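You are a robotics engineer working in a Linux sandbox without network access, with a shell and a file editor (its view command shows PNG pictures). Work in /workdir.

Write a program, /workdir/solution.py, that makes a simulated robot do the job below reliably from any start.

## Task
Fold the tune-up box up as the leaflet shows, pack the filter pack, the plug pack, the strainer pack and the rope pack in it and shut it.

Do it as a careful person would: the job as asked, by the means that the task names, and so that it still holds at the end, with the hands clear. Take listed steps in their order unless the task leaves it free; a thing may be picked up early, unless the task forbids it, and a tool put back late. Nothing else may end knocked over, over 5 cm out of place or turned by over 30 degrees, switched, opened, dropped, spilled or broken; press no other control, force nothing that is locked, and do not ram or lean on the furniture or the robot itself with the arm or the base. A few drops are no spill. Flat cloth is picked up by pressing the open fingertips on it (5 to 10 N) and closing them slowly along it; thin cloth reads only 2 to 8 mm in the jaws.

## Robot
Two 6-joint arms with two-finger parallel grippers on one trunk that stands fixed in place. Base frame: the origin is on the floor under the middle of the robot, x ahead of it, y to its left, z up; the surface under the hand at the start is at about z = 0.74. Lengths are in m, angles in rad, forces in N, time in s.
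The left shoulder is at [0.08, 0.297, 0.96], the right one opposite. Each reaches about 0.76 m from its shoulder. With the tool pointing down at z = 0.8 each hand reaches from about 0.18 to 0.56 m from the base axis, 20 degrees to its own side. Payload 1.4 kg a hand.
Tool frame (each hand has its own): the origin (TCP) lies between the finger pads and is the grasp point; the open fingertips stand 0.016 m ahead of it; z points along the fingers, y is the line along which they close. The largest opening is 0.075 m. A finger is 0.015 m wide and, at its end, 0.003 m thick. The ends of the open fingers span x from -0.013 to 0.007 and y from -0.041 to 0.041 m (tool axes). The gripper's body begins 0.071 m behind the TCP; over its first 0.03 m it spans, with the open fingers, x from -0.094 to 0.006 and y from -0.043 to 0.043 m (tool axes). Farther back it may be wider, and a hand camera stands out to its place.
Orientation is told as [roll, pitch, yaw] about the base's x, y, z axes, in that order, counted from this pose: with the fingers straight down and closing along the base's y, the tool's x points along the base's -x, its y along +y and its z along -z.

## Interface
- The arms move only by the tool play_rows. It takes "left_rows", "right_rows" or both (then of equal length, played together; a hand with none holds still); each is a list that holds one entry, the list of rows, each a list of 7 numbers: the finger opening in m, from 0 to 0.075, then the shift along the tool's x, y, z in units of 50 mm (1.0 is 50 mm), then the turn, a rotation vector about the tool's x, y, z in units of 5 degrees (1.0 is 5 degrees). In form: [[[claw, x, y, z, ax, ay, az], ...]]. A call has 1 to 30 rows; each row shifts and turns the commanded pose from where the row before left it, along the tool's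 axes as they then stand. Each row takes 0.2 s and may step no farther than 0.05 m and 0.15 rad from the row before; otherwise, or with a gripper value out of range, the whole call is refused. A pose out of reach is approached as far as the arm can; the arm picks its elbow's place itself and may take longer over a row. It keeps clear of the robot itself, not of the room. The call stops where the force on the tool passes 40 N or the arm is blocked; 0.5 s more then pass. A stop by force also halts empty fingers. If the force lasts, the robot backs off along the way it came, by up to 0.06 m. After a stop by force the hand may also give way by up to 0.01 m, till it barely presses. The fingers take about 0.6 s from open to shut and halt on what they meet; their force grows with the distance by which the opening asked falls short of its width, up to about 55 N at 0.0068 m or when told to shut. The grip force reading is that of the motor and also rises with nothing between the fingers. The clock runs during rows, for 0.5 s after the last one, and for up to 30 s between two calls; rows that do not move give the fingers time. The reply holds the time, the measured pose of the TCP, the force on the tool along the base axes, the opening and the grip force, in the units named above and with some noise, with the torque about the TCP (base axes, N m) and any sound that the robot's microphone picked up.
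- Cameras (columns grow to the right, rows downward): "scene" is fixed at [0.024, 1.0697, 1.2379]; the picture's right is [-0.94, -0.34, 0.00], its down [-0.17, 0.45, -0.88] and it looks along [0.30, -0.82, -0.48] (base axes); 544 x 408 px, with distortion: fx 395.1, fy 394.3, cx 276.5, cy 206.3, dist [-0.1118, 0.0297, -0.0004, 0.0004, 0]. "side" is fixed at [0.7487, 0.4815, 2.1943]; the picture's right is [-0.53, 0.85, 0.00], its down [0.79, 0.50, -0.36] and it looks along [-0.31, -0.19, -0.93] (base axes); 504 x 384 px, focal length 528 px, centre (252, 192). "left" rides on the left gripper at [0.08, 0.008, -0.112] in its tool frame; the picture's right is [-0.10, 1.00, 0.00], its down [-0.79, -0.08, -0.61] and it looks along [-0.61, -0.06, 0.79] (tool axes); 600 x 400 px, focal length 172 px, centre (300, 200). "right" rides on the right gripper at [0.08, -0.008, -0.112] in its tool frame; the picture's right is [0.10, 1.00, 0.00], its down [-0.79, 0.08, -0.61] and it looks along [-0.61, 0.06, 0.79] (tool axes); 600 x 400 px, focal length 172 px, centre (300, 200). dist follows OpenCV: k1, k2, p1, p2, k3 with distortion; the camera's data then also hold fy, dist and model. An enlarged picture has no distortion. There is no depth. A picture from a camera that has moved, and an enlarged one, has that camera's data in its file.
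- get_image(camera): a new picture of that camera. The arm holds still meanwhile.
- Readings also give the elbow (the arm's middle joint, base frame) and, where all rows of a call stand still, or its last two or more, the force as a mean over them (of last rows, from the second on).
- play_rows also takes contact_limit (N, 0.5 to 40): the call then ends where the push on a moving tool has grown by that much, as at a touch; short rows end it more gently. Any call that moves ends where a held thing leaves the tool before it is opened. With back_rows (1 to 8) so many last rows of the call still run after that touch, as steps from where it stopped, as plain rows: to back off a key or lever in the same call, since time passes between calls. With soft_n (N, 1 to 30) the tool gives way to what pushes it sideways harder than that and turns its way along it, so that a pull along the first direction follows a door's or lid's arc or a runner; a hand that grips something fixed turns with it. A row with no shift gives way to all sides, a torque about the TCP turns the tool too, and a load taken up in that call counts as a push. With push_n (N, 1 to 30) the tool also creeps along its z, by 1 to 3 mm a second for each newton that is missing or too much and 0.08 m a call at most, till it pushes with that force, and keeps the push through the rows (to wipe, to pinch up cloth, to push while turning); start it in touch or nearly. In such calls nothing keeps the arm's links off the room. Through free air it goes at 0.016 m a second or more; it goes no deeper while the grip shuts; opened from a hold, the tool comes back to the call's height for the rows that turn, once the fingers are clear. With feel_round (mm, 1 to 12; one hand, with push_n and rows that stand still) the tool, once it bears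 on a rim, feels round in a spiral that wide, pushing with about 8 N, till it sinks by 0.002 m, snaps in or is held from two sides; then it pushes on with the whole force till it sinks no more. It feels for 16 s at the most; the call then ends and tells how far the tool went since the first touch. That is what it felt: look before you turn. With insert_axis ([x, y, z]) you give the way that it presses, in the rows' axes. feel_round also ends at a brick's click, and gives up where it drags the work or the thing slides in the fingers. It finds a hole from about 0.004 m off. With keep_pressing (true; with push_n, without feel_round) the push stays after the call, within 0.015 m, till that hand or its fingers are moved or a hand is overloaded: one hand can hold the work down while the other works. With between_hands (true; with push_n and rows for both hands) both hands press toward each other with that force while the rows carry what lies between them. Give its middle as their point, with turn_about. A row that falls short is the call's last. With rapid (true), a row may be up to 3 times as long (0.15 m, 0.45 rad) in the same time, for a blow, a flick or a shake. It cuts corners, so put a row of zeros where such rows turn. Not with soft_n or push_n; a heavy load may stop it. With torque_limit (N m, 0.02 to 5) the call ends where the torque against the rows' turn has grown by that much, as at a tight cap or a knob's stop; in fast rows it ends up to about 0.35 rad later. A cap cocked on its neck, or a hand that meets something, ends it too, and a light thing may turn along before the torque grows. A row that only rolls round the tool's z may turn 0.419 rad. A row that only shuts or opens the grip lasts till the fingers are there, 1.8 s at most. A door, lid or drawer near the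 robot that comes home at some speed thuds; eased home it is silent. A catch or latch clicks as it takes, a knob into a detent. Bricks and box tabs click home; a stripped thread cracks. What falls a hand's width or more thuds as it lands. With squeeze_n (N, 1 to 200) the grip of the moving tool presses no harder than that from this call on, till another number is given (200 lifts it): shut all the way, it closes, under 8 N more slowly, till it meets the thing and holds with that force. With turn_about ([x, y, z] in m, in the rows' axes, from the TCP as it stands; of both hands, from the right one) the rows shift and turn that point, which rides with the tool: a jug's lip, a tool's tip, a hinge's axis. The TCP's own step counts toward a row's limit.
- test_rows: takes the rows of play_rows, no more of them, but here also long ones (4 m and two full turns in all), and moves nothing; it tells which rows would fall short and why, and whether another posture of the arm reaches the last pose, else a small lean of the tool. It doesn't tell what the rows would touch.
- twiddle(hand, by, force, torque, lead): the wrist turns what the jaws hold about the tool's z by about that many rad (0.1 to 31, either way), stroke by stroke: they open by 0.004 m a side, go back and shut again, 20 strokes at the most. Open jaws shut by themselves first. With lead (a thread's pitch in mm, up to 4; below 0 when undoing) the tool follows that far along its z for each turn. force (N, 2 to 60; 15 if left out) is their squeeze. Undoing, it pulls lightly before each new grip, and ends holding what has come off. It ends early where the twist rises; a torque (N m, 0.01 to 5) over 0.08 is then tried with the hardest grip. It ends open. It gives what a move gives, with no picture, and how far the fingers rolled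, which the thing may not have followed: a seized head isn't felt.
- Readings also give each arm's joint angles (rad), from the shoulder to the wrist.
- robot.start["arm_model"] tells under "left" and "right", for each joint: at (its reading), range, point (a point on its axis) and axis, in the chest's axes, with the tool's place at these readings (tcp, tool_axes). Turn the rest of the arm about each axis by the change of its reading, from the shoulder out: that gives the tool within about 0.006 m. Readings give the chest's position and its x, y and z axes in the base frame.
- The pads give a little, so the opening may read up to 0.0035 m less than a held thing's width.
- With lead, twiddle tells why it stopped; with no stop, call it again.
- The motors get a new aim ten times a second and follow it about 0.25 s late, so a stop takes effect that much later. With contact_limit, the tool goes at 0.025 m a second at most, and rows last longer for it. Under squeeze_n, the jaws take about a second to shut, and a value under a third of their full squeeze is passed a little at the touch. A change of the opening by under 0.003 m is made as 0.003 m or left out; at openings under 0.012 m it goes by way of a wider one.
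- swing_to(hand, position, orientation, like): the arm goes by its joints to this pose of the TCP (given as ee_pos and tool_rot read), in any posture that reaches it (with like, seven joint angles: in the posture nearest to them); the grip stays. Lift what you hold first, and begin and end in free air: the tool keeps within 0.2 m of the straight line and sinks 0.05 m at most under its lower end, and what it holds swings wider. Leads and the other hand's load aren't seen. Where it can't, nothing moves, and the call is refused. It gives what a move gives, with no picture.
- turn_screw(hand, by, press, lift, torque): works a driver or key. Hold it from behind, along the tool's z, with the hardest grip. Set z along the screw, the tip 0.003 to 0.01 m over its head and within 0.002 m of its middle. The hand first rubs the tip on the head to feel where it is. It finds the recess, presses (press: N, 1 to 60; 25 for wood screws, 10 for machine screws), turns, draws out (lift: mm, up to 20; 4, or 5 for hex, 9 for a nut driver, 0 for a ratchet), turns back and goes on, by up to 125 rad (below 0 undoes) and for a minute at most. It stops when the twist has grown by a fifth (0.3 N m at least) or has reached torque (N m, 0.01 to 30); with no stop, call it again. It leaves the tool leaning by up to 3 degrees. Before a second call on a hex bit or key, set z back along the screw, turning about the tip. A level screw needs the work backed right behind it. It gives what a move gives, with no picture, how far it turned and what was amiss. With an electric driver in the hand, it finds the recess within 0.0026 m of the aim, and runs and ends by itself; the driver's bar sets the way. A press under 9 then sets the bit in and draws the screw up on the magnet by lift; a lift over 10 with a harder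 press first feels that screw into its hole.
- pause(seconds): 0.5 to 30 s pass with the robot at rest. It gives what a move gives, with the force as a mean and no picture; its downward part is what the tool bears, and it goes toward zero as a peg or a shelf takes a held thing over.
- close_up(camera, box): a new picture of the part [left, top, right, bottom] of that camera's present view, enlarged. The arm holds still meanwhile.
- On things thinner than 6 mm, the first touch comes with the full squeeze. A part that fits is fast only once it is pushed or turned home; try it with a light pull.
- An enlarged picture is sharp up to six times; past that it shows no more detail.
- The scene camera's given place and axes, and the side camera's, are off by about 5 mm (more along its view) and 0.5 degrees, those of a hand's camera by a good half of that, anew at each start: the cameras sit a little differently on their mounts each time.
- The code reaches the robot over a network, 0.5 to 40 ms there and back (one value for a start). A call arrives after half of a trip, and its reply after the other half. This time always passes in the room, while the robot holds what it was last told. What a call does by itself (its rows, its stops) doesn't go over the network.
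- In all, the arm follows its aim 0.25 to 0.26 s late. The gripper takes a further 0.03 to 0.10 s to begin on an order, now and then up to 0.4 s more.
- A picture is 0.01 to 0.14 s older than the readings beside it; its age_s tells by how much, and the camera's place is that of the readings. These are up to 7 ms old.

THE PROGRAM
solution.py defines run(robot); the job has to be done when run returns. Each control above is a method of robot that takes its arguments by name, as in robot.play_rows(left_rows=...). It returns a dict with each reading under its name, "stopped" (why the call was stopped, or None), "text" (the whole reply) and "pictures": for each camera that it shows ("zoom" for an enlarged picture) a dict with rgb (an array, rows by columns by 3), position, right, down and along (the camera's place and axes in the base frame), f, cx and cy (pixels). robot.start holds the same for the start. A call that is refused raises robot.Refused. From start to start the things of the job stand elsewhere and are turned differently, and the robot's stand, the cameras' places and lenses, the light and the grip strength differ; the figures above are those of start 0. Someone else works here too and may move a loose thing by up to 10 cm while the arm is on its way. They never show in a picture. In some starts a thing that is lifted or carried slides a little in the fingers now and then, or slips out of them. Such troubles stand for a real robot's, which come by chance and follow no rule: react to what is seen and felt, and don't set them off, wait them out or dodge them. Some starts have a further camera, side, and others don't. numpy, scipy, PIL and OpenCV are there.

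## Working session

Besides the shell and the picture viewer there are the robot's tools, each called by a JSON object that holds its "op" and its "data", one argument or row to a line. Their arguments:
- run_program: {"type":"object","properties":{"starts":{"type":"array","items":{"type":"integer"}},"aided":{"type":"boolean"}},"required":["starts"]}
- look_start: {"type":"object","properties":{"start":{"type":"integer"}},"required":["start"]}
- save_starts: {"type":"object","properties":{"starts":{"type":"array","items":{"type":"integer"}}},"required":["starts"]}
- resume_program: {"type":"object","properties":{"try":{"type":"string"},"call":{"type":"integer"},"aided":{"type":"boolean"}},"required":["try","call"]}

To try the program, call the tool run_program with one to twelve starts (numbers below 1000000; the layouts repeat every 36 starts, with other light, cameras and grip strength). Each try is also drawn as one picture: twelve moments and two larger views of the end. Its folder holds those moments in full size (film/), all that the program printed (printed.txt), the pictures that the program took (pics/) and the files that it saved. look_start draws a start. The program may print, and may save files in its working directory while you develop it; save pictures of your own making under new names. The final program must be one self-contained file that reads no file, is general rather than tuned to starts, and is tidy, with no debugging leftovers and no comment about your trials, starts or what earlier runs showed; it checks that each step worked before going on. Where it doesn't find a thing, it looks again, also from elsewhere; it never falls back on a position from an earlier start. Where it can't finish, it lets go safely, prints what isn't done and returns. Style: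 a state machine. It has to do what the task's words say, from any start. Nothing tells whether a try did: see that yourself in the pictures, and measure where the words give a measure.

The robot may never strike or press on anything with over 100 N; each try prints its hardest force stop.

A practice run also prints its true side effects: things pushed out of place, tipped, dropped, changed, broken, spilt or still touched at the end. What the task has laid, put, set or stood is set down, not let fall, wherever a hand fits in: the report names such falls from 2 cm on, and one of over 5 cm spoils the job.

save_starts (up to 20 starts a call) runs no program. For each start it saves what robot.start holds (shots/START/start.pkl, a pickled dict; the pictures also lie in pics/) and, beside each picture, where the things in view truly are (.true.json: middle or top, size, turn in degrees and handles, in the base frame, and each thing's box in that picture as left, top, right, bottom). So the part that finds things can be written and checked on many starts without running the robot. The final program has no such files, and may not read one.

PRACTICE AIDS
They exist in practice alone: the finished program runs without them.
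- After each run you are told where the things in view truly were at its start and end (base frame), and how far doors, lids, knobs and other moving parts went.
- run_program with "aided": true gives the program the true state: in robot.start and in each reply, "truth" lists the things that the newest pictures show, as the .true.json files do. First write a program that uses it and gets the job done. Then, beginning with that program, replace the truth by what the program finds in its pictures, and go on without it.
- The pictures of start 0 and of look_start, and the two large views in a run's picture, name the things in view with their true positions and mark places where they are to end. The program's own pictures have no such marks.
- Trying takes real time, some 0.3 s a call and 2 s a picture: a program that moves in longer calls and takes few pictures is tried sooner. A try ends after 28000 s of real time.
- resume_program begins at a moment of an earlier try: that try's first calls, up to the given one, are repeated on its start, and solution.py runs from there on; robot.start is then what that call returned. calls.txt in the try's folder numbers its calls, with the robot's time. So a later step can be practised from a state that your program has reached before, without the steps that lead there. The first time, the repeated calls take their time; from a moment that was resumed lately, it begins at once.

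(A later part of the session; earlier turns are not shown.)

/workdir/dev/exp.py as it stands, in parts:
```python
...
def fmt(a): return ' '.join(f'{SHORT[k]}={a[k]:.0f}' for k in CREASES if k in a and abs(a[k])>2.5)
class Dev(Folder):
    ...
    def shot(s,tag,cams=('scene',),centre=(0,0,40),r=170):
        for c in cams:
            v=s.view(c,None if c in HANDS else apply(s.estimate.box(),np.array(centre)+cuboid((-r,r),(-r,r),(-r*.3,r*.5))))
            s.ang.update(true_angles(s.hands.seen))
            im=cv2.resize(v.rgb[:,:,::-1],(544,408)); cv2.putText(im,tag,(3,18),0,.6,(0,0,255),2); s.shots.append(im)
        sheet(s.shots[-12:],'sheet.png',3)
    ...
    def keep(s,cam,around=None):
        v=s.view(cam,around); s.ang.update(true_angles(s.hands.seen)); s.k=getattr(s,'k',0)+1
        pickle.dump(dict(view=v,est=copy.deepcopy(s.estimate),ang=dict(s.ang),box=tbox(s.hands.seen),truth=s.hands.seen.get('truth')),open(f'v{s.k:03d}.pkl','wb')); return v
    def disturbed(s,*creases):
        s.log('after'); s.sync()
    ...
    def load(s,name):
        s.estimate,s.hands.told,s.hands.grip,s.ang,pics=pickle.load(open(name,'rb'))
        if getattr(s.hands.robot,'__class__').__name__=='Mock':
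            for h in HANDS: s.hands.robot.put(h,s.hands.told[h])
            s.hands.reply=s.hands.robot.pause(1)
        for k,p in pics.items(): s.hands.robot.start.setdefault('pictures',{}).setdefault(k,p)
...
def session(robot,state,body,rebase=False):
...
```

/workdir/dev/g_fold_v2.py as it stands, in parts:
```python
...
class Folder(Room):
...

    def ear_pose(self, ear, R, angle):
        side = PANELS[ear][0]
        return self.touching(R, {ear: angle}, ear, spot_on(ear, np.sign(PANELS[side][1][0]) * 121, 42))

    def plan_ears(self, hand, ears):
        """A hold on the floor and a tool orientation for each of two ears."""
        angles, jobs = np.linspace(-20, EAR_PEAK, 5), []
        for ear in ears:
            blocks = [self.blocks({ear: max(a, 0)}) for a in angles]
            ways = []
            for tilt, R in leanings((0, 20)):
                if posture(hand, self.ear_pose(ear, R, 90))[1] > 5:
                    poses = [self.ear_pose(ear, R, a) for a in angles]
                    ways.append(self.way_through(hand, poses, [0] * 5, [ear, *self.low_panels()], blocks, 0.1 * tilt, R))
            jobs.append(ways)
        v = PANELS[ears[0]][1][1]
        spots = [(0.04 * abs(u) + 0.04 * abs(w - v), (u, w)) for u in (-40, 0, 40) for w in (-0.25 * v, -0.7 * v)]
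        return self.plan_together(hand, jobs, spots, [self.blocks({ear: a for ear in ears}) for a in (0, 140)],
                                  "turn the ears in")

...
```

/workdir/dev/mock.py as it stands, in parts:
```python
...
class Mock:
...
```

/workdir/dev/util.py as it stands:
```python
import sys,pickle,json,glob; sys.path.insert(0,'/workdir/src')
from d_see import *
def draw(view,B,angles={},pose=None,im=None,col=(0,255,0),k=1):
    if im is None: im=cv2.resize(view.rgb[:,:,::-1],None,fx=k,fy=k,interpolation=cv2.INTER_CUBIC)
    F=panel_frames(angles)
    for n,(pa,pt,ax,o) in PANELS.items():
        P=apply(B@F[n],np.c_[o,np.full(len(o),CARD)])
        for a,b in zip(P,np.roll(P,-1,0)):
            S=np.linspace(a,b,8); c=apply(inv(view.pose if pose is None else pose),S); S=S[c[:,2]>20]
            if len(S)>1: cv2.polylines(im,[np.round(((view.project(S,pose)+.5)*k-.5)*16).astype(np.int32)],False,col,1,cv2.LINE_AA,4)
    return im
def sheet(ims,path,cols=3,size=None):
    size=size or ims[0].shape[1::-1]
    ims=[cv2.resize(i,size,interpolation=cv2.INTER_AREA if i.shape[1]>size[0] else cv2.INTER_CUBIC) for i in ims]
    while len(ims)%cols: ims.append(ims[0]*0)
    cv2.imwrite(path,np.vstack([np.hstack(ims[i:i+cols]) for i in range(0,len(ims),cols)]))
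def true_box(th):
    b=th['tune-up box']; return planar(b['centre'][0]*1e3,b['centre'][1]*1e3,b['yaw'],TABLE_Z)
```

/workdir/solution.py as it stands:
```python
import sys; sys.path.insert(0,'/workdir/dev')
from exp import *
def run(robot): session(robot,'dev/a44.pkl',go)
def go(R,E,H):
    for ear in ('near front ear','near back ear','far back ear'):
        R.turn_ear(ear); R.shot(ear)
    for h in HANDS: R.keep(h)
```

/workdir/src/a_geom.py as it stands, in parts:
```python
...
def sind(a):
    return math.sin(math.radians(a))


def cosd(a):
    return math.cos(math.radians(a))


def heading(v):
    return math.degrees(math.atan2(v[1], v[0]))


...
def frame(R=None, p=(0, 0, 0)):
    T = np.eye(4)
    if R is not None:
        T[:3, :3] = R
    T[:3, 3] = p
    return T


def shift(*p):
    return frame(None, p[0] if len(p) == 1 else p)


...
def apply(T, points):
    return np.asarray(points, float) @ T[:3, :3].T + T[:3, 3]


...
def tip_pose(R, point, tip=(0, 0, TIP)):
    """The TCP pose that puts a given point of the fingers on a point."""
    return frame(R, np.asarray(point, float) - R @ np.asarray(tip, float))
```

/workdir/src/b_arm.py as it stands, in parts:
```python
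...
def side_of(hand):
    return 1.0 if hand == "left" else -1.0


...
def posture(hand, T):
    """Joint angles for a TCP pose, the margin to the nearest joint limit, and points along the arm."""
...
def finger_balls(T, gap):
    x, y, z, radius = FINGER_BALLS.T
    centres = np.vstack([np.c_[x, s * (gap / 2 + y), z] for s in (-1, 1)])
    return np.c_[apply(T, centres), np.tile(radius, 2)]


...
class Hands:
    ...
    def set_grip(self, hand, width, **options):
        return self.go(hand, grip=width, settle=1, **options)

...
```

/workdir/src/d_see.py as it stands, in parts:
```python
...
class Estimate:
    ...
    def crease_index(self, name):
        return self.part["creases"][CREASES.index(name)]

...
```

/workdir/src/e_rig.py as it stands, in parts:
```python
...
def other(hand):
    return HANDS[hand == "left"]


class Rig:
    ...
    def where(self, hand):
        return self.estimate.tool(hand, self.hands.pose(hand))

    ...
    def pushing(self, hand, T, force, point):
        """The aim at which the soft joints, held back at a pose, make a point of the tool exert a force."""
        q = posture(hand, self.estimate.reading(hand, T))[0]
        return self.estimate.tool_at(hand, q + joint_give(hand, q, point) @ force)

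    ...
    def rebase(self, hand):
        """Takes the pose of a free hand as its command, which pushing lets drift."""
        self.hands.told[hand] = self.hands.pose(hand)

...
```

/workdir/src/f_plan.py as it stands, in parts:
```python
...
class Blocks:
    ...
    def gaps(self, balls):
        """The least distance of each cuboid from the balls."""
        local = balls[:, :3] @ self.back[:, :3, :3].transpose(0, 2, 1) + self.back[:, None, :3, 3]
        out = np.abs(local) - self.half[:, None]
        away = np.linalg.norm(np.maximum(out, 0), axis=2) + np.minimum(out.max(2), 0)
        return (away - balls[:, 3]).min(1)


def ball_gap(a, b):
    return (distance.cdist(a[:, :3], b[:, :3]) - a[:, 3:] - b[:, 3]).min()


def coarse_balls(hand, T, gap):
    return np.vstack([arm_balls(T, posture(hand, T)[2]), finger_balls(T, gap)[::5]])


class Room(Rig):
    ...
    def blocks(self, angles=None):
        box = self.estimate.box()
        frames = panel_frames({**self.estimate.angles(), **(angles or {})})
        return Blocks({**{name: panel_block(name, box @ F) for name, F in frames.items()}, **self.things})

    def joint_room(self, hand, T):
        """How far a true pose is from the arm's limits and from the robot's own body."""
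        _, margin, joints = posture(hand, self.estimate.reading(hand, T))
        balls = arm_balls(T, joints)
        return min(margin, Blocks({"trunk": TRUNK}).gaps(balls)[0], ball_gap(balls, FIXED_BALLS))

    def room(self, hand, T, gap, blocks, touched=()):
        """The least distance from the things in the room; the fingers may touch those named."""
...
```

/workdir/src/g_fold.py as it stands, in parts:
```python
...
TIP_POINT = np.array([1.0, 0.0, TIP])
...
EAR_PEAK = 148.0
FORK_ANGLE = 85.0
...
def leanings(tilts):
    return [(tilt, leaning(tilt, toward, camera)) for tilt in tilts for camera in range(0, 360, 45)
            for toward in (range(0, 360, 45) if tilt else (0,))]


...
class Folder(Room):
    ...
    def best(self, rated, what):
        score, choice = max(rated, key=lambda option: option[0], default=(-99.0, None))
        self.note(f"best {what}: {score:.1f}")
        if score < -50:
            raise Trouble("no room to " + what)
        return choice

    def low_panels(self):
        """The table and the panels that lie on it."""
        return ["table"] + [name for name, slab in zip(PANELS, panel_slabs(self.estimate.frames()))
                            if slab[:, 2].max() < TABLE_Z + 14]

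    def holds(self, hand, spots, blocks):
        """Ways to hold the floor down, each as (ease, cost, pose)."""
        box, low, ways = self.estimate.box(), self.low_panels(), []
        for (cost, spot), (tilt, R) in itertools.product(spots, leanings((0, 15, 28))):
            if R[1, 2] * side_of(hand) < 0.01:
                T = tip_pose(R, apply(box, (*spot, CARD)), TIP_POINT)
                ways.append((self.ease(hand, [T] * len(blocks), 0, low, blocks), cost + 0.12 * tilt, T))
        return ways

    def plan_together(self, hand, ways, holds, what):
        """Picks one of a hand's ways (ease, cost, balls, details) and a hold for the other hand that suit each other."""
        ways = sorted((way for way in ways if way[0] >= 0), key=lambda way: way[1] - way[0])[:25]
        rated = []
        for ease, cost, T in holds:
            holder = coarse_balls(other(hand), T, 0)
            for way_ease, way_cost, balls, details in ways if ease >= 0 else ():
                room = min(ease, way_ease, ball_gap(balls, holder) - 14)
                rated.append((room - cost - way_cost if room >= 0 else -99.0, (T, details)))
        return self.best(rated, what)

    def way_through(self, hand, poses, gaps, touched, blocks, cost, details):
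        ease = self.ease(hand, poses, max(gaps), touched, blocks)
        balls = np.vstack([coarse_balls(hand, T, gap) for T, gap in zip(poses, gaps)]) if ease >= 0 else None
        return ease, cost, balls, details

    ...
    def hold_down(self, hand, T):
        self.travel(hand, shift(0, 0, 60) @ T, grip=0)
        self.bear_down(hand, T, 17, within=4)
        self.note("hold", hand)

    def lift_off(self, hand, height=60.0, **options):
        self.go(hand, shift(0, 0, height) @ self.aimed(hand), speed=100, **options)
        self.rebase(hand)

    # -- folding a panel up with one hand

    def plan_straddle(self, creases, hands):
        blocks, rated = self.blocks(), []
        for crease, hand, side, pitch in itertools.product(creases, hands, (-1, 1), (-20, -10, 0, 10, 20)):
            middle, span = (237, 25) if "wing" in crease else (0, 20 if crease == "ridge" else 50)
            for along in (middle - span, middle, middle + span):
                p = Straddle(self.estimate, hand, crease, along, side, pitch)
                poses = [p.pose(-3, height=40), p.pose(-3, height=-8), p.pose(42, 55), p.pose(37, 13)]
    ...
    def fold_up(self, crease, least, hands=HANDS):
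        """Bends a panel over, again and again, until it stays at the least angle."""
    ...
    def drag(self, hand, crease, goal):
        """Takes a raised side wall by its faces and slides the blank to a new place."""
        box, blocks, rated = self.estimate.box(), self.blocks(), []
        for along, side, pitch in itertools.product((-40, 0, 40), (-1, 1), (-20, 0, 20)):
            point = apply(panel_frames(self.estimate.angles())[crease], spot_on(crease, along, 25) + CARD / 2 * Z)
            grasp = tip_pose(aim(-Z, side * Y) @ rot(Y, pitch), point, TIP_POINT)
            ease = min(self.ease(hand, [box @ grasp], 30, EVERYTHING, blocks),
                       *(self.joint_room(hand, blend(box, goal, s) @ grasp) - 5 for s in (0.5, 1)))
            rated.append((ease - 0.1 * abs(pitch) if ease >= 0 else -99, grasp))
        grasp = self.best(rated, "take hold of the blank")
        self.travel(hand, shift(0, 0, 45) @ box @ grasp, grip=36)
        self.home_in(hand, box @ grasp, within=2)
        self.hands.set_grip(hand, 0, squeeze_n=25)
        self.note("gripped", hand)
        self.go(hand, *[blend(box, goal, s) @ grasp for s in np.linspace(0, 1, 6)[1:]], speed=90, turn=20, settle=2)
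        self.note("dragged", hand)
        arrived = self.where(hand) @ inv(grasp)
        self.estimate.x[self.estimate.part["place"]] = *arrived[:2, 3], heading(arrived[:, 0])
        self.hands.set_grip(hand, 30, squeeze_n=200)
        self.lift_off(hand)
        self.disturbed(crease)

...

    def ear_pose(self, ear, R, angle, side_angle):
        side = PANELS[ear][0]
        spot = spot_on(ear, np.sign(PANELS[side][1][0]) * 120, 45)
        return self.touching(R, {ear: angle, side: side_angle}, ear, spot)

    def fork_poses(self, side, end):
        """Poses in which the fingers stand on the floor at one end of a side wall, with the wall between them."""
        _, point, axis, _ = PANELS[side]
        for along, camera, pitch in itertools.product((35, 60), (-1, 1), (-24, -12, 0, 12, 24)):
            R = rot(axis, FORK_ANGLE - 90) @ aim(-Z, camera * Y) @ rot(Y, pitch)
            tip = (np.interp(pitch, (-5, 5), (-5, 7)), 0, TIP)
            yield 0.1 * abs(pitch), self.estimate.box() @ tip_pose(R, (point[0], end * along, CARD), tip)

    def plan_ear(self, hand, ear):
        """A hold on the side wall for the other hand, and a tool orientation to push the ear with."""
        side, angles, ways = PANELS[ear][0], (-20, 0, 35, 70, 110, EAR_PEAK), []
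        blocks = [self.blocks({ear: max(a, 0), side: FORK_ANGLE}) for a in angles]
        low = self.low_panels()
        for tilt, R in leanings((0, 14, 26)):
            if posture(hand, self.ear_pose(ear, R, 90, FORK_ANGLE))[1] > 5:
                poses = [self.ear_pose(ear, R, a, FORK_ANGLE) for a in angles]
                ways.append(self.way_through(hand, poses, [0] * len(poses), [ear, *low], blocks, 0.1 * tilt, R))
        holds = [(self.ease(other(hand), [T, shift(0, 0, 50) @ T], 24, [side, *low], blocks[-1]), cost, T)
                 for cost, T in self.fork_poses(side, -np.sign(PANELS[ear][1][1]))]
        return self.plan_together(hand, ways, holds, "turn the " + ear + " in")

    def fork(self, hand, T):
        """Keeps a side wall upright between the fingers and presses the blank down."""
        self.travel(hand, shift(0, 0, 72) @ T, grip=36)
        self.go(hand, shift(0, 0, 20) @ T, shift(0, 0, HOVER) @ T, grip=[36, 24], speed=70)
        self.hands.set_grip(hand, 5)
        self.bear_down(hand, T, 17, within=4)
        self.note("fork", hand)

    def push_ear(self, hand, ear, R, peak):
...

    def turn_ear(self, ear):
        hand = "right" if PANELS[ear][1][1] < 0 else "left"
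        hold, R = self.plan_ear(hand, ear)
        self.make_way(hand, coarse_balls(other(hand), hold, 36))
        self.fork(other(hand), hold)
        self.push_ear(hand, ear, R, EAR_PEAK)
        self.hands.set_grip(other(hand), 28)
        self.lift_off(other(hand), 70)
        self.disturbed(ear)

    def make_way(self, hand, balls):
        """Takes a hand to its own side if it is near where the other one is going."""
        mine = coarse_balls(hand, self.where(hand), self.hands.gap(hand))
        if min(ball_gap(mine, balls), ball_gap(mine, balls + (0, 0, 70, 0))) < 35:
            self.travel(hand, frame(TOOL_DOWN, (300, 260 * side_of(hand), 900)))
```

{"op": "resume_program", "data": {
  "try": "044_start21",
  "call": 718,
  "aided": true
}}

```text
start 21: the program ran to its end; ended at 1360 s after 13 calls; force stops 0; side effects: none; picture: runs/045_start21/film.png
truly, at the start (base frame, m): tune-up box middle [0.462, 0.039, 0.741], turned -1.0 degrees; filter pack middle [0.372, -0.276, 0.753], turned 173.0 degrees; tune-up box inside top [0.462, 0.041, 0.743], turned -1.0 degrees; plug pack middle [0.489, -0.223, 0.752], turned 16.0 degrees; strainer pack middle [0.621, -0.353, 0.754], turned 8.0 degrees; rope pack middle [0.631, -0.236, 0.752], turned -141.0 degrees; tune-up box left side middle [0.339, 0.042, 0.741], turned to 0.0 degrees (shut 90.0, open 0.0); tune-up box left front ear middle [0.337, -0.071, 0.741], turned to -0.0 degrees (shut 90.0, open 0.0); tune-up box left back ear middle [0.341, 0.154, 0.741], turned to 0.0 degrees (shut 90.0, open 0.0); tune-up box front wall middle [0.46, -0.074, 0.741], turned to -0.0 degrees (shut 90.0, open 0.0); tune-up box back wall middle [0.464, 0.153, 0.741], turned to -0.0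 degrees (shut 90.0, open 0.0); tune-up box wall top middle [0.459, -0.104, 0.741], turned to -0.0 degrees (shut 90.0, open 0.0); tune-up box left lid wing middle [0.354, 0.266, 0.741], turned to 0.0 degrees (shut 90.0, open 0.0); tune-up box inner wall middle [0.459, -0.133, 0.741], turned to -0.0 degrees (shut 90.0, open 0.0); tune-up box lid middle [0.466, 0.261, 0.741], turned to 0.0 degrees (shut 90.0, open 0.0); tune-up box right side middle [0.585, 0.037, 0.741], turned to 0.0 degrees (shut 90.0, open 0.0)
truly, at the end (base frame, m): tune-up box middle [0.397, 0.042, 0.742], turned 4.0 degrees; filter pack middle [0.372, -0.276, 0.753], turned 173.0 degrees; tune-up box inside top [0.397, 0.044, 0.743], turned 4.0 degrees; plug pack middle [0.489, -0.223, 0.752], turned 16.0 degrees; strainer pack middle [0.621, -0.353, 0.754], turned 8.0 degrees; rope pack middle [0.631, -0.236, 0.752], turned -141.0 degrees; tune-up box left back ear middle [0.289, 0.148, 0.768], turned to -1.0 degrees (shut 90.0, open 0.0); tune-up box left front ear middle [0.331, -0.05, 0.773], turned to 80.6 degrees (shut 90.0, open 0.0); tune-up box left side middle [0.297, 0.036, 0.768], turned to 80.3 degrees (shut 90.0, open 0.0); tune-up box wall top middle [0.406, -0.101, 0.742], turned to 0.6 degrees (shut 90.0, open 0.0); tune-up box front wall middle [0.405, -0.071, 0.742], turned to 0.0 degrees (shut 90.0, open 0.0); tune-up box inner wall middle [0.408, -0.13, 0.742], turned to 0.6 degrees (shut 90.0, open 0.0); tune-up box back wall middle [0.39, 0.155, 0.742], turned to -0.0 degrees (shut 90.0, open 0.0); tune-up box right front ear middle [0.477, -0.037, 0.774], turned to 88.8 degrees (shut 90.0, open 0.0); tune-up box left lid wing middle [0.292, 0.261, 0.762], turned to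 92.8 degrees (shut 90.0, open 0.0); tune-up box lid middle [0.383, 0.263, 0.741], turned to 0.0 degrees (shut 90.0, open 0.0)
truly, parts that move: tune-up box left side turns from 90 (shut) to 0 (open) degrees: 0 at the start, 0 to 114.8 on the way, 80.3 at the end; tune-up box left front ear turns from 90 (shut) to 0 (open) degrees: -0 at the start, -1 to 136.6 on the way, 80.6 at the end; tune-up box left back ear turns from 90 (shut) to 0 (open) degrees: 0 at the start, -1 to 0 on the way, -1 at the end; tune-up box front wall turns from 90 (shut) to 0 (open) degrees: -0 at the start, -0 to 0.3 on the way, 0 at the end; tune-up box back wall turns from 90 (shut) to 0 (open) degrees: -0 at the start, -0.2 to -0 on the way, -0 at the end; tune-up box wall top turns from 90 (shut) to 0 (open) degrees: -0 at the start, -0 to 0.8 on the way, 0.6 at the end; tune-up box left lid wing turns from 90 (shut) to 0 (open) degrees: 0 at the start, 0 to 92.8 on the way, 92.8 at the end; tune-up box inner wall turns from 90 (shut) to 0 (open) degrees: -0 at the start, -0 to 0.7 on the way, 0.6 at the end
best turn the near front ear in: 6.8
1338s fork nS=81 nW=93 fS=77 fFE=89 box=396,41,4 | l -96,68,5 F=-3,-2,18 g=5.9/0N
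1347s peak nS=80 nFE=137 nW=93 fS=77 fFE=89 box=397,41,4 | r -72,-51,26 F=3,1,-1 g=0.0/36N
1360s after nS=80 nFE=81 nW=93 fFE=89 box=397,42,4
best turn the near back ear in: -99.0
TROUBLE no room to turn the near back ear in
```

```bash
cd /workdir; cp runs/045_start21/a.pkl dev/a45.pkl; tail -1 runs/045_start21/calls.txt; cat > /tmp/t.py <<'E'
import sys,time; sys.path.insert(0,'/workdir/dev')
from exp import *
from mock import Mock
m=Mock(); R=Dev(m); R.load('/workdir/dev/a45.pkl'); E=R.estimate
print(fmt(E.angles()))
side='near side'; ear='near back ear'; low=R.low_panels(); b=R.blocks({ear:140,side:85})
for cost,T in R.fork_poses(side,-1):
    g=b.gaps(finger_balls(T,24)); 
    print(apply(inv(E.box())@T,TIP_POINT),round(heading(T[:3,0])),round(T[1,2],2),round(R.joint_room('right',T)),{n:round(x) for n,x in zip(b.names,g) if x<8 and n not in low+[side]})
for c,T in list(R.fork_poses(side,-1))[:1]: pass
angles=(-20, 0, 35, 70, 110, EAR_PEAK); out=[]
for tilt,Rr in leanings((0,14,26)):
    poses=[R.ear_pose(ear,Rr,a,85) for a in angles]
    jr=min(R.joint_room('left',T) for T in poses)
    rm=[round(R.room('left',T,0,R.blocks({ear:max(a,0),side:85}),[ear,*low])) for T,a in zip(poses,angles)]
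    if jr>5 and min(rm)>0: print(tilt,round(heading(-Rr[:,2])),round(heading(Rr[:,0])),round(jr),rm)
E
python3 /tmp/t.py
```

```text
731 1359.8 s close_up
T=90 nS=80 nFE=81 nW=93 fS=77 fFE=89 fW=92
[-96.3 -40.5   0.6] -84 0.41 44 {}
[-96.4 -40.9   1.8] -85 0.21 56 {}
[-96.5 -35.    3. ] -86 0.01 57 {}
[-96.4 -29.1   1.8] -87 -0.2 38 {'near back ear': -10}
[-96.3 -29.5   0.6] -88 -0.4 17 {'near back ear': -13}
[-96.3 -29.5   0.6] 92 -0.4 -26 {}
[-96.4 -29.1   1.8] 93 -0.2 -20 {}
[-96.5 -35.    3. ] 94 0.01 -13 {'near front ear': -5}
[-96.4 -40.9   1.8] 95 0.21 -8 {'near front ear': -11}
[-96.3 -40.5   0.6] 96 0.41 -4 {'near front ear': -10}
[-96.3 -65.5   0.6] -84 0.41 44 {'near front ear': -8}
[-96.4 -65.9   1.8] -85 0.21 55 {'near front ear': 3}
[-96.5 -60.    3. ] -86 0.01 60 {}
[-96.4 -54.1   1.8] -87 -0.2 43 {'near back ear': -8}
[-96.3 -54.5   0.6] -88 -0.4 25 {'near back ear': -13}
[-96.3 -54.5   0.6] 92 -0.4 -24 {'near front ear': 4}
[-96.4 -54.1   1.8] 93 -0.2 -17 {'near front ear': -6}
[-96.5 -60.    3. ] 94 0.01 -10 {'near front ear': -7}
[-96.4 -65.9   1.8] 95 0.21 -4 {'near front ear': -9}
[-96.3 -65.5   0.6] 96 0.41 0 {'near front ear': -9}
0 -180 90 41 [15, 5, 7, 20, 43, 28]
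14 0 46 16 [26, 22, 11, 20, 30, 23]
14 45 45 9 [34, 18, 11, 21, 27, 21]
14 -45 45 12 [21, 20, 9, 12, 25, 22]
14 0 90 37 [11, 3, 2, 17, 51, 29]
14 45 91 42 [17, 12, 3, 24, 46, 30]
14 90 90 31 [22, 15, 4, 24, 43, 30]
14 135 89 26 [23, 14, 7, 21, 35, 27]
14 180 90 23 [20, 7, 7, 13, 31, 24]
14 45 135 16 [7, 14, 2, 21, 39, 22]
26 0 48 12 [20, 22, 5, 28, 39, 28]
26 -45 45 19 [10, 12, 5, 12, 26, 22]
26 90 90 24 [29, 12, 2, 26, 40, 25]
26 135 87 7 [30, 13, 7, 21, 28, 20]
```

```bash
cd /workdir; python3 - <<'E'
s=open('src/g_fold.py').read()
s=s.replace("itertools.product((35, 60), (-1, 1), (-24, -12, 0, 12, 24))","itertools.product((36, 48, 60), (-1, 1), (-32, -22, -12, 0, 12, 22, 32))")
s=s.replace("for camera in range(0, 360, 45)","for camera in range(0, 360, 30)")
s=s.replace("[T, shift(0, 0, 50) @ T], 24, [side, *low]","[T, shift(0, 0, 50) @ T], 20, [side, *low]")
open('src/g_fold.py','w').write(s)
E
cat > /tmp/t.py <<'E'
import sys,time; sys.path.insert(0,'/workdir/dev')
from exp import *
from mock import Mock
m=Mock(); R=Dev(m); R.load('/workdir/dev/a45.pkl'); E=R.estimate
R.note=lambda t,*h:print(t.split(':')[1],end='')
for place in ((397,42,4),(385,35,0),(410,20,0),(370,50,5),(400,0,0),(420,40,-5),(420,60,0)):
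  E.x[E.part['place']]=place
  for order in (('back','front'),('front','back')):
    print(place,order[0],end=': ')
    for c in CREASES:
        if 'ear' in c: E.x[E.crease_index(c)]=0
    for end in order:
      for sd in ('near','far'):
        ear=f'{sd} {end} ear'
        try: hold,Rr=R.plan_ear('right' if end=='front' else 'left',ear)
        except Trouble as e: pass
        E.x[E.crease_index(ear)]=85
    print()
E
time python3 /tmp/t.py
```

```text
(397, 42, 4) back:  10.4 6.5 -2.6 9.1
(397, 42, 4) front:  10.4 11.2 -99.0 -1.2
(385, 35, 0) back:  7.9 5.9 -2.5 -1.4
(385, 35, 0) front:  10.4 6.1 -2.5 -1.2
(410, 20, 0) back:  -2.3 5.9 -2.6 7.5
(410, 20, 0) front:  10.4 8.3 -99.0 1.8
(370, 50, 5) back:  4.2 6.6 -1.5 9.1
(370, 50, 5) front:  10.2 11.2 -2.5 -1.2
(400, 0, 0) back:  10.4 5.9 -2.6 -1.4
(400, 0, 0) front:  10.4 6.1 -2.6 1.8
(420, 40, -5) back:  4.8 5.1 0.3 -1.3
(420, 40, -5) front:  11.4 7.1 -99.0 0.1
(420, 60, 0) back:  -2.3 4.9 -1.4 8.4
(420, 60, 0) front:  11.4 8.4 -99.0 -1.2
real	1m10.508s
user	1m9.797s
sys	0m0.040s
```

```bash
cd /workdir; sed -i 's/        ways = sorted((way for way in ways if way\[0\] >= 0), key=lambda way: way\[1\] - way\[0\])\[:25\]/        ways = [way for way in ways if way[0] >= 0]/' src/g_fold.py; sed -i 's/for place in (.*/for place in ((397,42,4),(385,35,0),(410,20,0),(420,60,0)):/' /tmp/t.py; sed -i "s/        except Trouble as e: pass/        except Trouble as e: continue\n        print('(%d,%d|%d,%d)'%(apply(inv(E.box())@hold,TIP_POINT)[1],hold[1,2]*100,heading(Rr[:,0]),Rr[2,2]*100),end='')/" /tmp/t.py; time python3 /tmp/t.py
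```

```text
(397, 42, 4) back:  10.4(-65,53|-119,-97) 6.5(-53,36|-179,-97) 0.4(41,-36|122,-89) 9.1(41,-37|121,-89)
(397, 42, 4) front:  10.4(65,-52|120,-97) 11.2(53,-21|121,-89) 2.4(-41,37|-122,-89) 0.0(-41,36|180,-97)
(385, 35, 0) back:  7.9(-65,37|121,-89) 5.9(-53,37|-179,-97) 1.2(41,-37|122,-89) 8.4(53,-20|121,-89)
(385, 35, 0) front:  10.4(65,-52|119,-97) 8.4(53,-20|121,-89) -1.8(-41,37|-122,-89) 1.8(-41,37|180,-97)
(410, 20, 0) back:  10.4(-53,52|-120,-97) 5.9(-53,37|-179,-97) 6.8(41,-37|122,-89) 8.4(53,-20|121,-89)
(410, 20, 0) front:  10.4(53,-52|120,-97) 8.4(53,-20|121,-89) 5.2(-41,37|148,-89) 1.8(-41,37|180,-97)
(420, 60, 0) back:  11.4(-65,37|149,-97) 4.9(-41,52|-179,-97) 9.1(41,-37|122,-89) 8.4(53,-20|121,-89)
(420, 60, 0) front:  11.4(65,-37|120,-97) 8.4(53,-20|121,-89) 9.1(-41,37|148,-89) -1.2(-41,52|-150,-100)
real	0m42.269s
user	0m41.881s
sys	0m0.087s
```

```bash
cd /workdir; cat > solution.py <<'E'
import sys; sys.path.insert(0,'/workdir/dev')
from exp import *
def run(robot): session(robot,'dev/a45.pkl',go)
def go(R,E,H):
    for ear in ('near back ear','far back ear'):
        R.turn_ear(ear); R.shot(ear)
    for h in HANDS: R.keep(h)
E
python3 dev/mock.py | tail -12
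```

```text
best turn the near back ear in: -99.0
TROUBLE no room to turn the near back ear in
calls 0
```

{"op": "resume_program", "data": {
  "try": "045_start21",
  "call": 731,
  "aided": true
}}

```text
start 21: the program ran to its end; ended at 1360 s after 0 calls; force stops 0; side effects: none; picture: runs/046_start21/film.png
truly, at the start (base frame, m): tune-up box middle [0.462, 0.039, 0.741], turned -1.0 degrees; filter pack middle [0.372, -0.276, 0.753], turned 173.0 degrees; tune-up box inside top [0.462, 0.041, 0.743], turned -1.0 degrees; plug pack middle [0.489, -0.223, 0.752], turned 16.0 degrees; strainer pack middle [0.621, -0.353, 0.754], turned 8.0 degrees; rope pack middle [0.631, -0.236, 0.752], turned -141.0 degrees; tune-up box left side middle [0.339, 0.042, 0.741], turned to 0.0 degrees (shut 90.0, open 0.0); tune-up box left front ear middle [0.337, -0.071, 0.741], turned to -0.0 degrees (shut 90.0, open 0.0); tune-up box left back ear middle [0.341, 0.154, 0.741], turned to 0.0 degrees (shut 90.0, open 0.0); tune-up box front wall middle [0.46, -0.074, 0.741], turned to -0.0 degrees (shut 90.0, open 0.0); tune-up box back wall middle [0.464, 0.153, 0.741], turned to -0.0 degrees (shut 90.0, open 0.0); tune-up box wall top middle [0.459, -0.104, 0.741], turned to -0.0 degrees (shut 90.0, open 0.0); tune-up box left lid wing middle [0.354, 0.266, 0.741], turned to 0.0 degrees (shut 90.0, open 0.0); tune-up box inner wall middle [0.459, -0.133, 0.741], turned to -0.0 degrees (shut 90.0, open 0.0); tune-up box lid middle [0.466, 0.261, 0.741], turned to 0.0 degrees (shut 90.0, open 0.0); tune-up box right side middle [0.585, 0.037, 0.741], turned to 0.0 degrees (shut 90.0, open 0.0)
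truly, at the end (base frame, m): tune-up box middle [0.397, 0.042, 0.742], turned 4.0 degrees; filter pack middle [0.372, -0.276, 0.753], turned 173.0 degrees; tune-up box inside top [0.397, 0.044, 0.743], turned 4.0 degrees; plug pack middle [0.489, -0.223, 0.752], turned 16.0 degrees; strainer pack middle [0.621, -0.353, 0.754], turned 8.0 degrees; rope pack middle [0.631, -0.236, 0.752], turned -141.0 degrees; tune-up box left back ear middle [0.289, 0.148, 0.768], turned to -1.0 degrees (shut 90.0, open 0.0); tune-up box left front ear middle [0.331, -0.05, 0.773], turned to 80.6 degrees (shut 90.0, open 0.0); tune-up box left side middle [0.297, 0.036, 0.768], turned to 80.3 degrees (shut 90.0, open 0.0); tune-up box wall top middle [0.406, -0.101, 0.742], turned to 0.6 degrees (shut 90.0, open 0.0); tune-up box front wall middle [0.405, -0.071, 0.742], turned to 0.0 degrees (shut 90.0, open 0.0); tune-up box inner wall middle [0.408, -0.13, 0.742], turned to 0.6 degrees (shut 90.0, open 0.0); tune-up box back wall middle [0.39, 0.155, 0.742], turned to -0.0 degrees (shut 90.0, open 0.0); tune-up box right front ear middle [0.477, -0.037, 0.774], turned to 88.8 degrees (shut 90.0, open 0.0); tune-up box left lid wing middle [0.292, 0.261, 0.762], turned to 92.8 degrees (shut 90.0, open 0.0); tune-up box lid middle [0.383, 0.263, 0.741], turned to 0.0 degrees (shut 90.0, open 0.0)
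truly, parts that move: tune-up box left side turns from 90 (shut) to 0 (open) degrees: 0 at the start, 0 to 80.8 on the way, 80.3 at the end; tune-up box left front ear turns from 90 (shut) to 0 (open) degrees: -0 at the start, -0 to 136.6 on the way, 80.6 at the end; tune-up box left back ear turns from 90 (shut) to 0 (open) degrees: 0 at the start, -1 to 0 on the way, -1 at the end; tune-up box front wall turns from 90 (shut) to 0 (open) degrees: -0 at the start, -0 to -0 on the way, 0 at the end; tune-up box back wall turns from 90 (shut) to 0 (open) degrees: -0 at the start, -0 to -0 on the way, -0 at the end; tune-up box wall top turns from 90 (shut) to 0 (open) degrees: -0 at the start, -0 to 0.6 on the way, 0.6 at the end; tune-up box left lid wing turns from 90 (shut) to 0 (open) degrees: 0 at the start, 0 to 92.8 on the way, 92.8 at the end; tune-up box inner wall turns from 90 (shut) to 0 (open) degrees: -0 at the start, -0 to 0.6 on the way, 0.6 at the end
best turn the near back ear in: -99.0
TROUBLE no room to turn the near back ear in
```

```bash
cd /workdir; cat > /tmp/t.py <<'E'
import sys,time; sys.path.insert(0,'/workdir/dev')
from exp import *
from mock import Mock
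m=Mock(); R=Dev(m); R.load('/workdir/dev/a45.pkl'); E=R.estimate
def pt(hand,ways,holds,what):
    ways=[w for w in ways if w[0]>=0]
    for ease,cost,T in holds:
        if ease<0: continue
        h=coarse_balls(other(hand),T,0)
        o=sorted(((round(min(w[0],ball_gap(w[2],h)-14),1),round(w[0]),round(ball_gap(w[2],h)),round(heading(w[3][:,0])),round(heading(-w[3][:,2])),round(w[1]*10)) for w in ways),reverse=True)[:3]
        print(round(ease),apply(inv(E.box())@T,TIP_POINT),round(T[1,2],2),o)
R.plan_together=pt
R.plan_ear('left','near back ear')
E
python3 /tmp/t.py
```

```text
3 [-96.2 -41.1  -0.2] 0.53 [(np.float64(-0.1), 2, 14, 90, 90, 26), (np.float64(-2.7), 1, 11, -120, 45, 14), (np.float64(-6.5), 9, 7, 62, 45, 26)]
15 [-96.3 -41.6   0.8] 0.38 [(np.float64(-13.8), 2, 0, 90, 90, 26), (np.float64(-16.0), 9, -2, 62, 45, 26), (np.float64(-22.3), 2, -8, 120, 45, 14)]
15 [-96.4 -41.9   1.8] 0.21 [(np.float64(-25.8), 2, -12, 120, 45, 14), (np.float64(-26.3), 1, -12, -121, -45, 26), (np.float64(-28.1), 9, -14, 62, 45, 26)]
9 [-96.5 -36.    3. ] 0.01 [(np.float64(-43.1), 2, -29, 120, 45, 14), (np.float64(-44.7), 9, -31, 62, 45, 26), (np.float64(-49.5), 4, -35, -119, 0, 14)]
4 [-96.3 -53.6   0.8] 0.38 [(np.float64(-3.9), 2, 10, 90, 90, 26), (np.float64(-9.3), 9, 5, 62, 45, 26), (np.float64(-15.2), 2, -1, 120, 45, 14)]
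13 [-96.4 -53.9   1.8] 0.21 [(np.float64(-20.6), 2, -7, 120, 45, 14), (np.float64(-21.4), 2, -7, 90, 90, 26), (np.float64(-22.3), 9, -8, 62, 45, 26)]
9 [-96.5 -48.    3. ] 0.01 [(np.float64(-40.3), 2, -26, 120, 45, 14), (np.float64(-44.3), 9, -30, 62, 45, 26), (np.float64(-48.1), 8, -34, -120, -45, 14)]
3 [-96.4 -65.9   1.8] 0.21 [(np.float64(-9.7), 2, 4, 90, 90, 26), (np.float64(-14.1), 9, 0, 62, 45, 26), (np.float64(-16.9), 2, -3, 120, 45, 14)]
10 [-96.5 -60.    3. ] 0.01 [(np.float64(-34.6), 2, -21, 120, 45, 14), (np.float64(-38.5), 8, -25, -120, -45, 14), (np.float64(-39.8), 9, -26, 62, 45, 26)]
```

```bash
cd /workdir; sed -i 's/ball_gap(balls, holder) - 14)/ball_gap(balls, holder) - 9)/' src/g_fold.py; python3 dev/mock.py | tail -12
```

```text
best turn the near back ear in: -3.6
7s fork  | r -120,-70,-20 F=0,0,20 g=5.0/0N
9s peak  | l -65,51,27 F=0,0,0 g=3.0/0N
12s after 
best turn the far back ear in: 0.9
18s fork  | r 82,-56,-18 F=0,0,20 g=5.0/0N
20s peak  | l 53,59,28 F=0,0,0 g=3.0/0N
23s after 
calls 23
```

{"op": "resume_program", "data": {
  "try": "045_start21",
  "call": 731,
  "aided": true
}}

```text
start 21: the program ran to its end; ended at 1433 s after 32 calls; force stops 0; side effects: none; picture: runs/047_start21/film.png
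truly, at the start (base frame, m): tune-up box middle [0.462, 0.039, 0.741], turned -1.0 degrees; filter pack middle [0.372, -0.276, 0.753], turned 173.0 degrees; tune-up box inside top [0.462, 0.041, 0.743], turned -1.0 degrees; plug pack middle [0.489, -0.223, 0.752], turned 16.0 degrees; strainer pack middle [0.621, -0.353, 0.754], turned 8.0 degrees; rope pack middle [0.631, -0.236, 0.752], turned -141.0 degrees; tune-up box left side middle [0.339, 0.042, 0.741], turned to 0.0 degrees (shut 90.0, open 0.0); tune-up box left front ear middle [0.337, -0.071, 0.741], turned to -0.0 degrees (shut 90.0, open 0.0); tune-up box left back ear middle [0.341, 0.154, 0.741], turned to 0.0 degrees (shut 90.0, open 0.0); tune-up box front wall middle [0.46, -0.074, 0.741], turned to -0.0 degrees (shut 90.0, open 0.0); tune-up box back wall middle [0.464, 0.153, 0.741], turned to -0.0 degrees (shut 90.0, open 0.0); tune-up box wall top middle [0.459, -0.104, 0.741], turned to -0.0 degrees (shut 90.0, open 0.0); tune-up box left lid wing middle [0.354, 0.266, 0.741], turned to 0.0 degrees (shut 90.0, open 0.0); tune-up box inner wall middle [0.459, -0.133, 0.741], turned to -0.0 degrees (shut 90.0, open 0.0); tune-up box lid middle [0.466, 0.261, 0.741], turned to 0.0 degrees (shut 90.0, open 0.0); tune-up box right side middle [0.585, 0.037, 0.741], turned to 0.0 degrees (shut 90.0, open 0.0)
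truly, at the end (base frame, m): tune-up box middle [0.385, 0.029, 0.742], turned 0.0 degrees; filter pack middle [0.372, -0.276, 0.753], turned 173.0 degrees; tune-up box inside top [0.385, 0.031, 0.743], turned 0.0 degrees; plug pack middle [0.489, -0.223, 0.752], turned 16.0 degrees; strainer pack middle [0.621, -0.353, 0.754], turned 8.0 degrees; rope pack middle [0.631, -0.236, 0.752], turned -141.0 degrees; tune-up box right front ear middle [0.459, -0.054, 0.773], turned to 88.6 degrees (shut 90.0, open 0.0); tune-up box right back ear middle [0.458, 0.117, 0.773], turned to 82.2 degrees (shut 90.0, open 0.0); tune-up box right side middle [0.487, 0.03, 0.768], turned to 78.8 degrees (shut 90.0, open 0.0); tune-up box back wall middle [0.385, 0.143, 0.742], turned to 0.0 degrees (shut 90.0, open 0.0); tune-up box right lid wing middle [0.475, 0.255, 0.762], turned to 91.7 degrees (shut 90.0, open 0.0); tune-up box front wall middle [0.386, -0.084, 0.742], turned to -0.0 degrees (shut 90.0, open 0.0); tune-up box wall top middle [0.386, -0.114, 0.742], turned to 0.6 degrees (shut 90.0, open 0.0); tune-up box lid middle [0.384, 0.251, 0.741], turned to 0.0 degrees (shut 90.0, open 0.0); tune-up box left back ear middle [0.313, 0.113, 0.772], turned to 87.4 degrees (shut 90.0, open 0.0); tune-up box inner wall middle [0.387, -0.143, 0.742], turned to 0.6 degrees (shut 90.0, open 0.0)
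truly, parts that move: tune-up box left side turns from 90 (shut) to 0 (open) degrees: 0 at the start, 0 to 82.9 on the way, 80.5 at the end; tune-up box left front ear turns from 90 (shut) to 0 (open) degrees: -0 at the start, -0 to 80.6 on the way, 64.9 at the end; tune-up box left back ear turns from 90 (shut) to 0 (open) degrees: 0 at the start, -1 to 147.9 on the way, 87.4 at the end; tune-up box front wall turns from 90 (shut) to 0 (open) degrees: -0 at the start, -0 to -0 on the way, -0 at the end; tune-up box back wall turns from 90 (shut) to 0 (open) degrees: -0 at the start, -0 to -0 on the way, 0 at the end; tune-up box wall top turns from 90 (shut) to 0 (open) degrees: -0 at the start, -0 to 0.6 on the way, 0.6 at the end; tune-up box left lid wing turns from 90 (shut) to 0 (open) degrees: 0 at the start, 0 to 92.8 on the way, 92.7 at the end; tune-up box inner wall turns from 90 (shut) to 0 (open) degrees: -0 at the start, -0 to 0.6 on the way, 0.6 at the end
best turn the near back ear in: -3.6
1375s fork T=90 nS=83 nFE=67 nW=93 fFE=89 box=399,43,4 | r -97,-40,4 F=-2,-3,23 g=5.9/0N
1384s peak nS=82 nFE=65 nBE=148 nW=93 fFE=89 box=401,41,2 | l -65,54,27 F=-1,2,1 g=0.0/39N
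1397s after nS=80 nFE=65 nBE=88 nW=93 box=394,33,2
best turn the far back ear in: 1.8
1411s fork nS=80 nBE=87 nW=93 fS=82 fFE=89 box=397,32,3 | r 93,-45,-6 F=3,2,16 g=4.6/0N
1420s peak nBE=87 fS=83 fFE=89 fBE=139 fW=92 box=396,32,3 | l 55,62,27 F=-2,2,1 g=0.0/40N
1433s after nBE=87 fS=79 fFE=89 fBE=82 fW=92 box=385,29,0
```

```bash
cd /workdir; cp runs/047_start21/a.pkl dev/a47.pkl; tail -1 runs/047_start21/calls.txt; python3 - <<'E'
s=open('src/g_fold.py').read()
a=s.index('    def lift_off(self'); b=s.index('    # -- folding a panel up with one hand')
s=s[:a]+'''    def lift_off(self, hand, height=60.0, gap=None):
        """Stops pressing, opens if asked to, and rises from where the hand really is."""
        T = shift(0, 0, 3) @ self.where(hand)
        self.go(hand, T, speed=120, settle=1)
        if gap is not None:
            self.hands.set_grip(hand, gap, squeeze_n=200)
        self.go(hand, shift(0, 0, height) @ T, speed=120)
        self.rebase(hand)

'''+s[b:]
a=s.index('    def holds(self'); b=s.index('    def plan_together(self')
s=s[:a]+'''    def floor_holds(self, hand, spots, blocks):
        """Ways to hold the floor down with closed fingers, each as (ease, cost, pose)."""
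        box, low, holds = self.estimate.box(), self.low_panels(), []
        for (cost, spot), (tilt, R) in itertools.product(spots, leanings((0, 15, 28))):
            if R[1, 2] * side_of(hand) < 0.01:
                T = tip_pose(R, apply(box, (*spot, CARD)), TIP_POINT)
                holds.append((self.ease(hand, [T], 0, low, blocks), cost + 0.12 * tilt, T))
        return holds

'''+s[b:]
a=s.index('    def plan_together(self'); b=s.index('    def way_through(self')
s=s[:a]+'''    def plan_together(self, hand, jobs, holds, what):
        """Picks a hold for the other hand and, for each job, one of its ways (ease, cost, balls, details)."""
        jobs = [[way for way in ways if way[0] >= 0] for ways in jobs]
        rated = []
        for ease, cost, T in sorted((hold for hold in holds if hold[0] >= 0), key=lambda hold: hold[1] - hold[0])[:60]:
            holder = coarse_balls(other(hand), T, 0)
            picks = []
            for ways in jobs:
                rooms = [min(ease, way[0], ball_gap(way[2], holder) - 9) for way in ways]
                picks.append(max(((room - way[1] if room >= 0 else -99.0, way[3]) for room, way in zip(rooms, ways)),
                                 key=lambda pick: pick[0], default=(-99.0, None)))
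            rated.append((min(score for score, _ in picks) - cost, (T, [details for _, details in picks])))
        return self.best(rated, what)

'''+s[b:]
a=s.index('    def plan_ear(self'); b=s.index('    def fork(self')
s=s[:a]+'''    def ear_ways(self, hand, ear):
        """Tool orientations to push an ear with."""
        side, angles, ways = PANELS[ear][0], (-20, 0, 35, 70, 110, EAR_PEAK), []
        blocks = [self.blocks({ear: max(a, 0), side: FORK_ANGLE}) for a in angles]
        touched = [ear, *self.low_panels()]
        for tilt, R in leanings((0, 14, 26)):
            if posture(hand, self.ear_pose(ear, R, 90))[1] > 5:
                poses = [self.ear_pose(ear, R, a) for a in angles]
                ways.append(self.way_through(hand, poses, [0] * len(poses), touched, blocks, 0.1 * tilt, R))
        return ways

'''+s[b:]
s=s.replace("def ear_pose(self, ear, R, angle, side_angle):","def ear_pose(self, ear, R, angle):").replace("side: side_angle}","side: FORK_ANGLE}").replace(", a, FORK_ANGLE) for",", a) for")
a=s.index('    def turn_ear(self'); b=s.index('    def make_way(self')
s=s[:a]+'''    def turn_back_ear(self, ear):
        """The right hand keeps the side wall from tipping in, which would jam the ear on the card below."""
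        side, touched = PANELS[ear][0], [PANELS[ear][0], *self.low_panels()]
        blocks = self.blocks({ear: EAR_PEAK, side: FORK_ANGLE})
        holds = [(self.ease("right", [T, shift(0, 0, 50) @ T], 30, touched, blocks), cost, T)
                 for cost, T in self.fork_poses(side, -1)]
        hold, (R,) = self.plan_together("left", [self.ear_ways("left", ear)], holds, "turn the " + ear + " in")
        self.make_way("left", coarse_balls("right", hold, 36))
        self.fork("right", hold)
        self.push_ear("left", ear, R, EAR_PEAK)
        self.lift_off("right", 70, gap=30)
        self.disturbed(ear)

    def turn_front_ears(self, ears):
        """The back ears now prop the side walls, so the left hand only holds the floor."""
        spots = [(0.04 * abs(u) + 0.04 * (60 - v), (u, v)) for u in (-35, 0, 35) for v in (20, 50)]
        holds = self.floor_holds("left", spots, self.blocks({ear: 140 for ear in ears}))
        hold, turns = self.plan_together("right", [self.ear_ways("right", ear) for ear in ears], holds,
                                         "turn the front ears in")
        self.make_way("right", coarse_balls("left", hold, 0))
        self.hold_down("left", hold)
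        for ear, R in zip(ears, turns):
            self.push_ear("right", ear, R, EAR_PEAK)
            self.disturbed(ear)
        self.lift_off("left", 70)

'''+s[b:]
s=s.replace('''        self.hands.set_grip(hand, 30, squeeze_n=200)
        self.lift_off(hand)''','''        self.lift_off(hand, gap=30)''')
s+='''
    # -- rolling the front wall over

    def front_path(self, pitch):
        """Stages (pose, opening, inward push) in which the outer finger raises the front wall and the inner one
        then wraps the inner wall round the ears."""
        def stage(w, z, lean, gap, push):
            R = rot(X, lean) @ aim(-Z, -X) @ rot(Y, pitch)
            return self.estimate.box() @ tip_pose(R, (-10, w - 86.6, z), (1, -gap / 2, TIP)), gap, push

        def raised(angle, radius):
            return -radius * cosd(angle) - 1.5 * sind(angle), 1.5 + radius * sind(angle) - 1.5 * cosd(angle)

        rising = [stage(-72, 30, 35, OPEN, 0), stage(-72, 5, 35, OPEN, 0), stage(-59, 5, 35, OPEN, 1)]
        rising += [stage(*raised(a, r), 37, OPEN, f) for a, r, f in
                   ((22, 55, 1.5), (40, 51, 2), (58, 48, 2.5), (75, 47, 3.5), (91, 46, 5))]
        wrapping = [stage(-1.5, z, lean, gap, 4) for z, lean, gap in
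                    ((48, 39, 48), (48, 20, 47), (46, 0, 47), (36, 0, 43), (27, 0, 35), (19, 0, 24), (16, 0, 10))]
        return rising, wrapping

    def push_along(self, hand, stages, **options):
        inward = self.estimate.box()[:3, 1]
        aims = [self.pushing(hand, T, push * inward, (1, -gap / 2, TIP)) for T, gap, push in stages]
        self.go(hand, *aims, grip=[gap for _, gap, _ in stages], settle=1, **options)

    def plan_front(self):
        touched = ["front", "ridge", "inner", "near front ear", "far front ear", *self.low_panels()]
        blocks, ways = self.blocks({"front": 90, "ridge": 45, "inner": 45}), []
        for pitch in (-20, -10, 0, 10, 20):
            poses, gaps, _ = zip(*sum(self.front_path(pitch), []))
            ways.append(self.way_through("right", poses, gaps, touched, blocks, 0.2 * abs(pitch), pitch))
        spots = [(0.04 * abs(u), (u, v)) for u in (-30, 0, 30) for v in (35, 55)]
        return self.plan_together("right", [ways], self.floor_holds("left", spots, blocks), "roll the front wall over")
'''
open('src/g_fold.py','w').write(s)
E
cat > solution.py <<'E'
import sys; sys.path.insert(0,'/workdir/dev')
from exp import *
def run(robot): session(robot,'dev/a47.pkl',go)
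def go(R,E,H):
    R.turn_front_ears(['near front ear']); R.shot('ear')
    R.make_way('left',coarse_balls('right',frame(TOOL_DOWN,(385,-20,760)),75))
    R.verbose=True
    R.fold_up('ridge',85,['right']); R.shot('ridge')
E
python3 dev/mock.py | grep -v '#' | head -20
```

```text
763 1433.0 s get_image
best turn the front ears in: 12.0
5s hold  | l 1,51,-8 F=0,0,20 g=3.0/0N
7s peak  | r -69,-49,28 F=0,0,0 g=3.0/0N
8s after 
best fold the ridge: 10.2
18s after 
25s after 
32s after 
39s after 
46s after 
53s after 
TROUBLE the ridge does not stay up
calls 53
```

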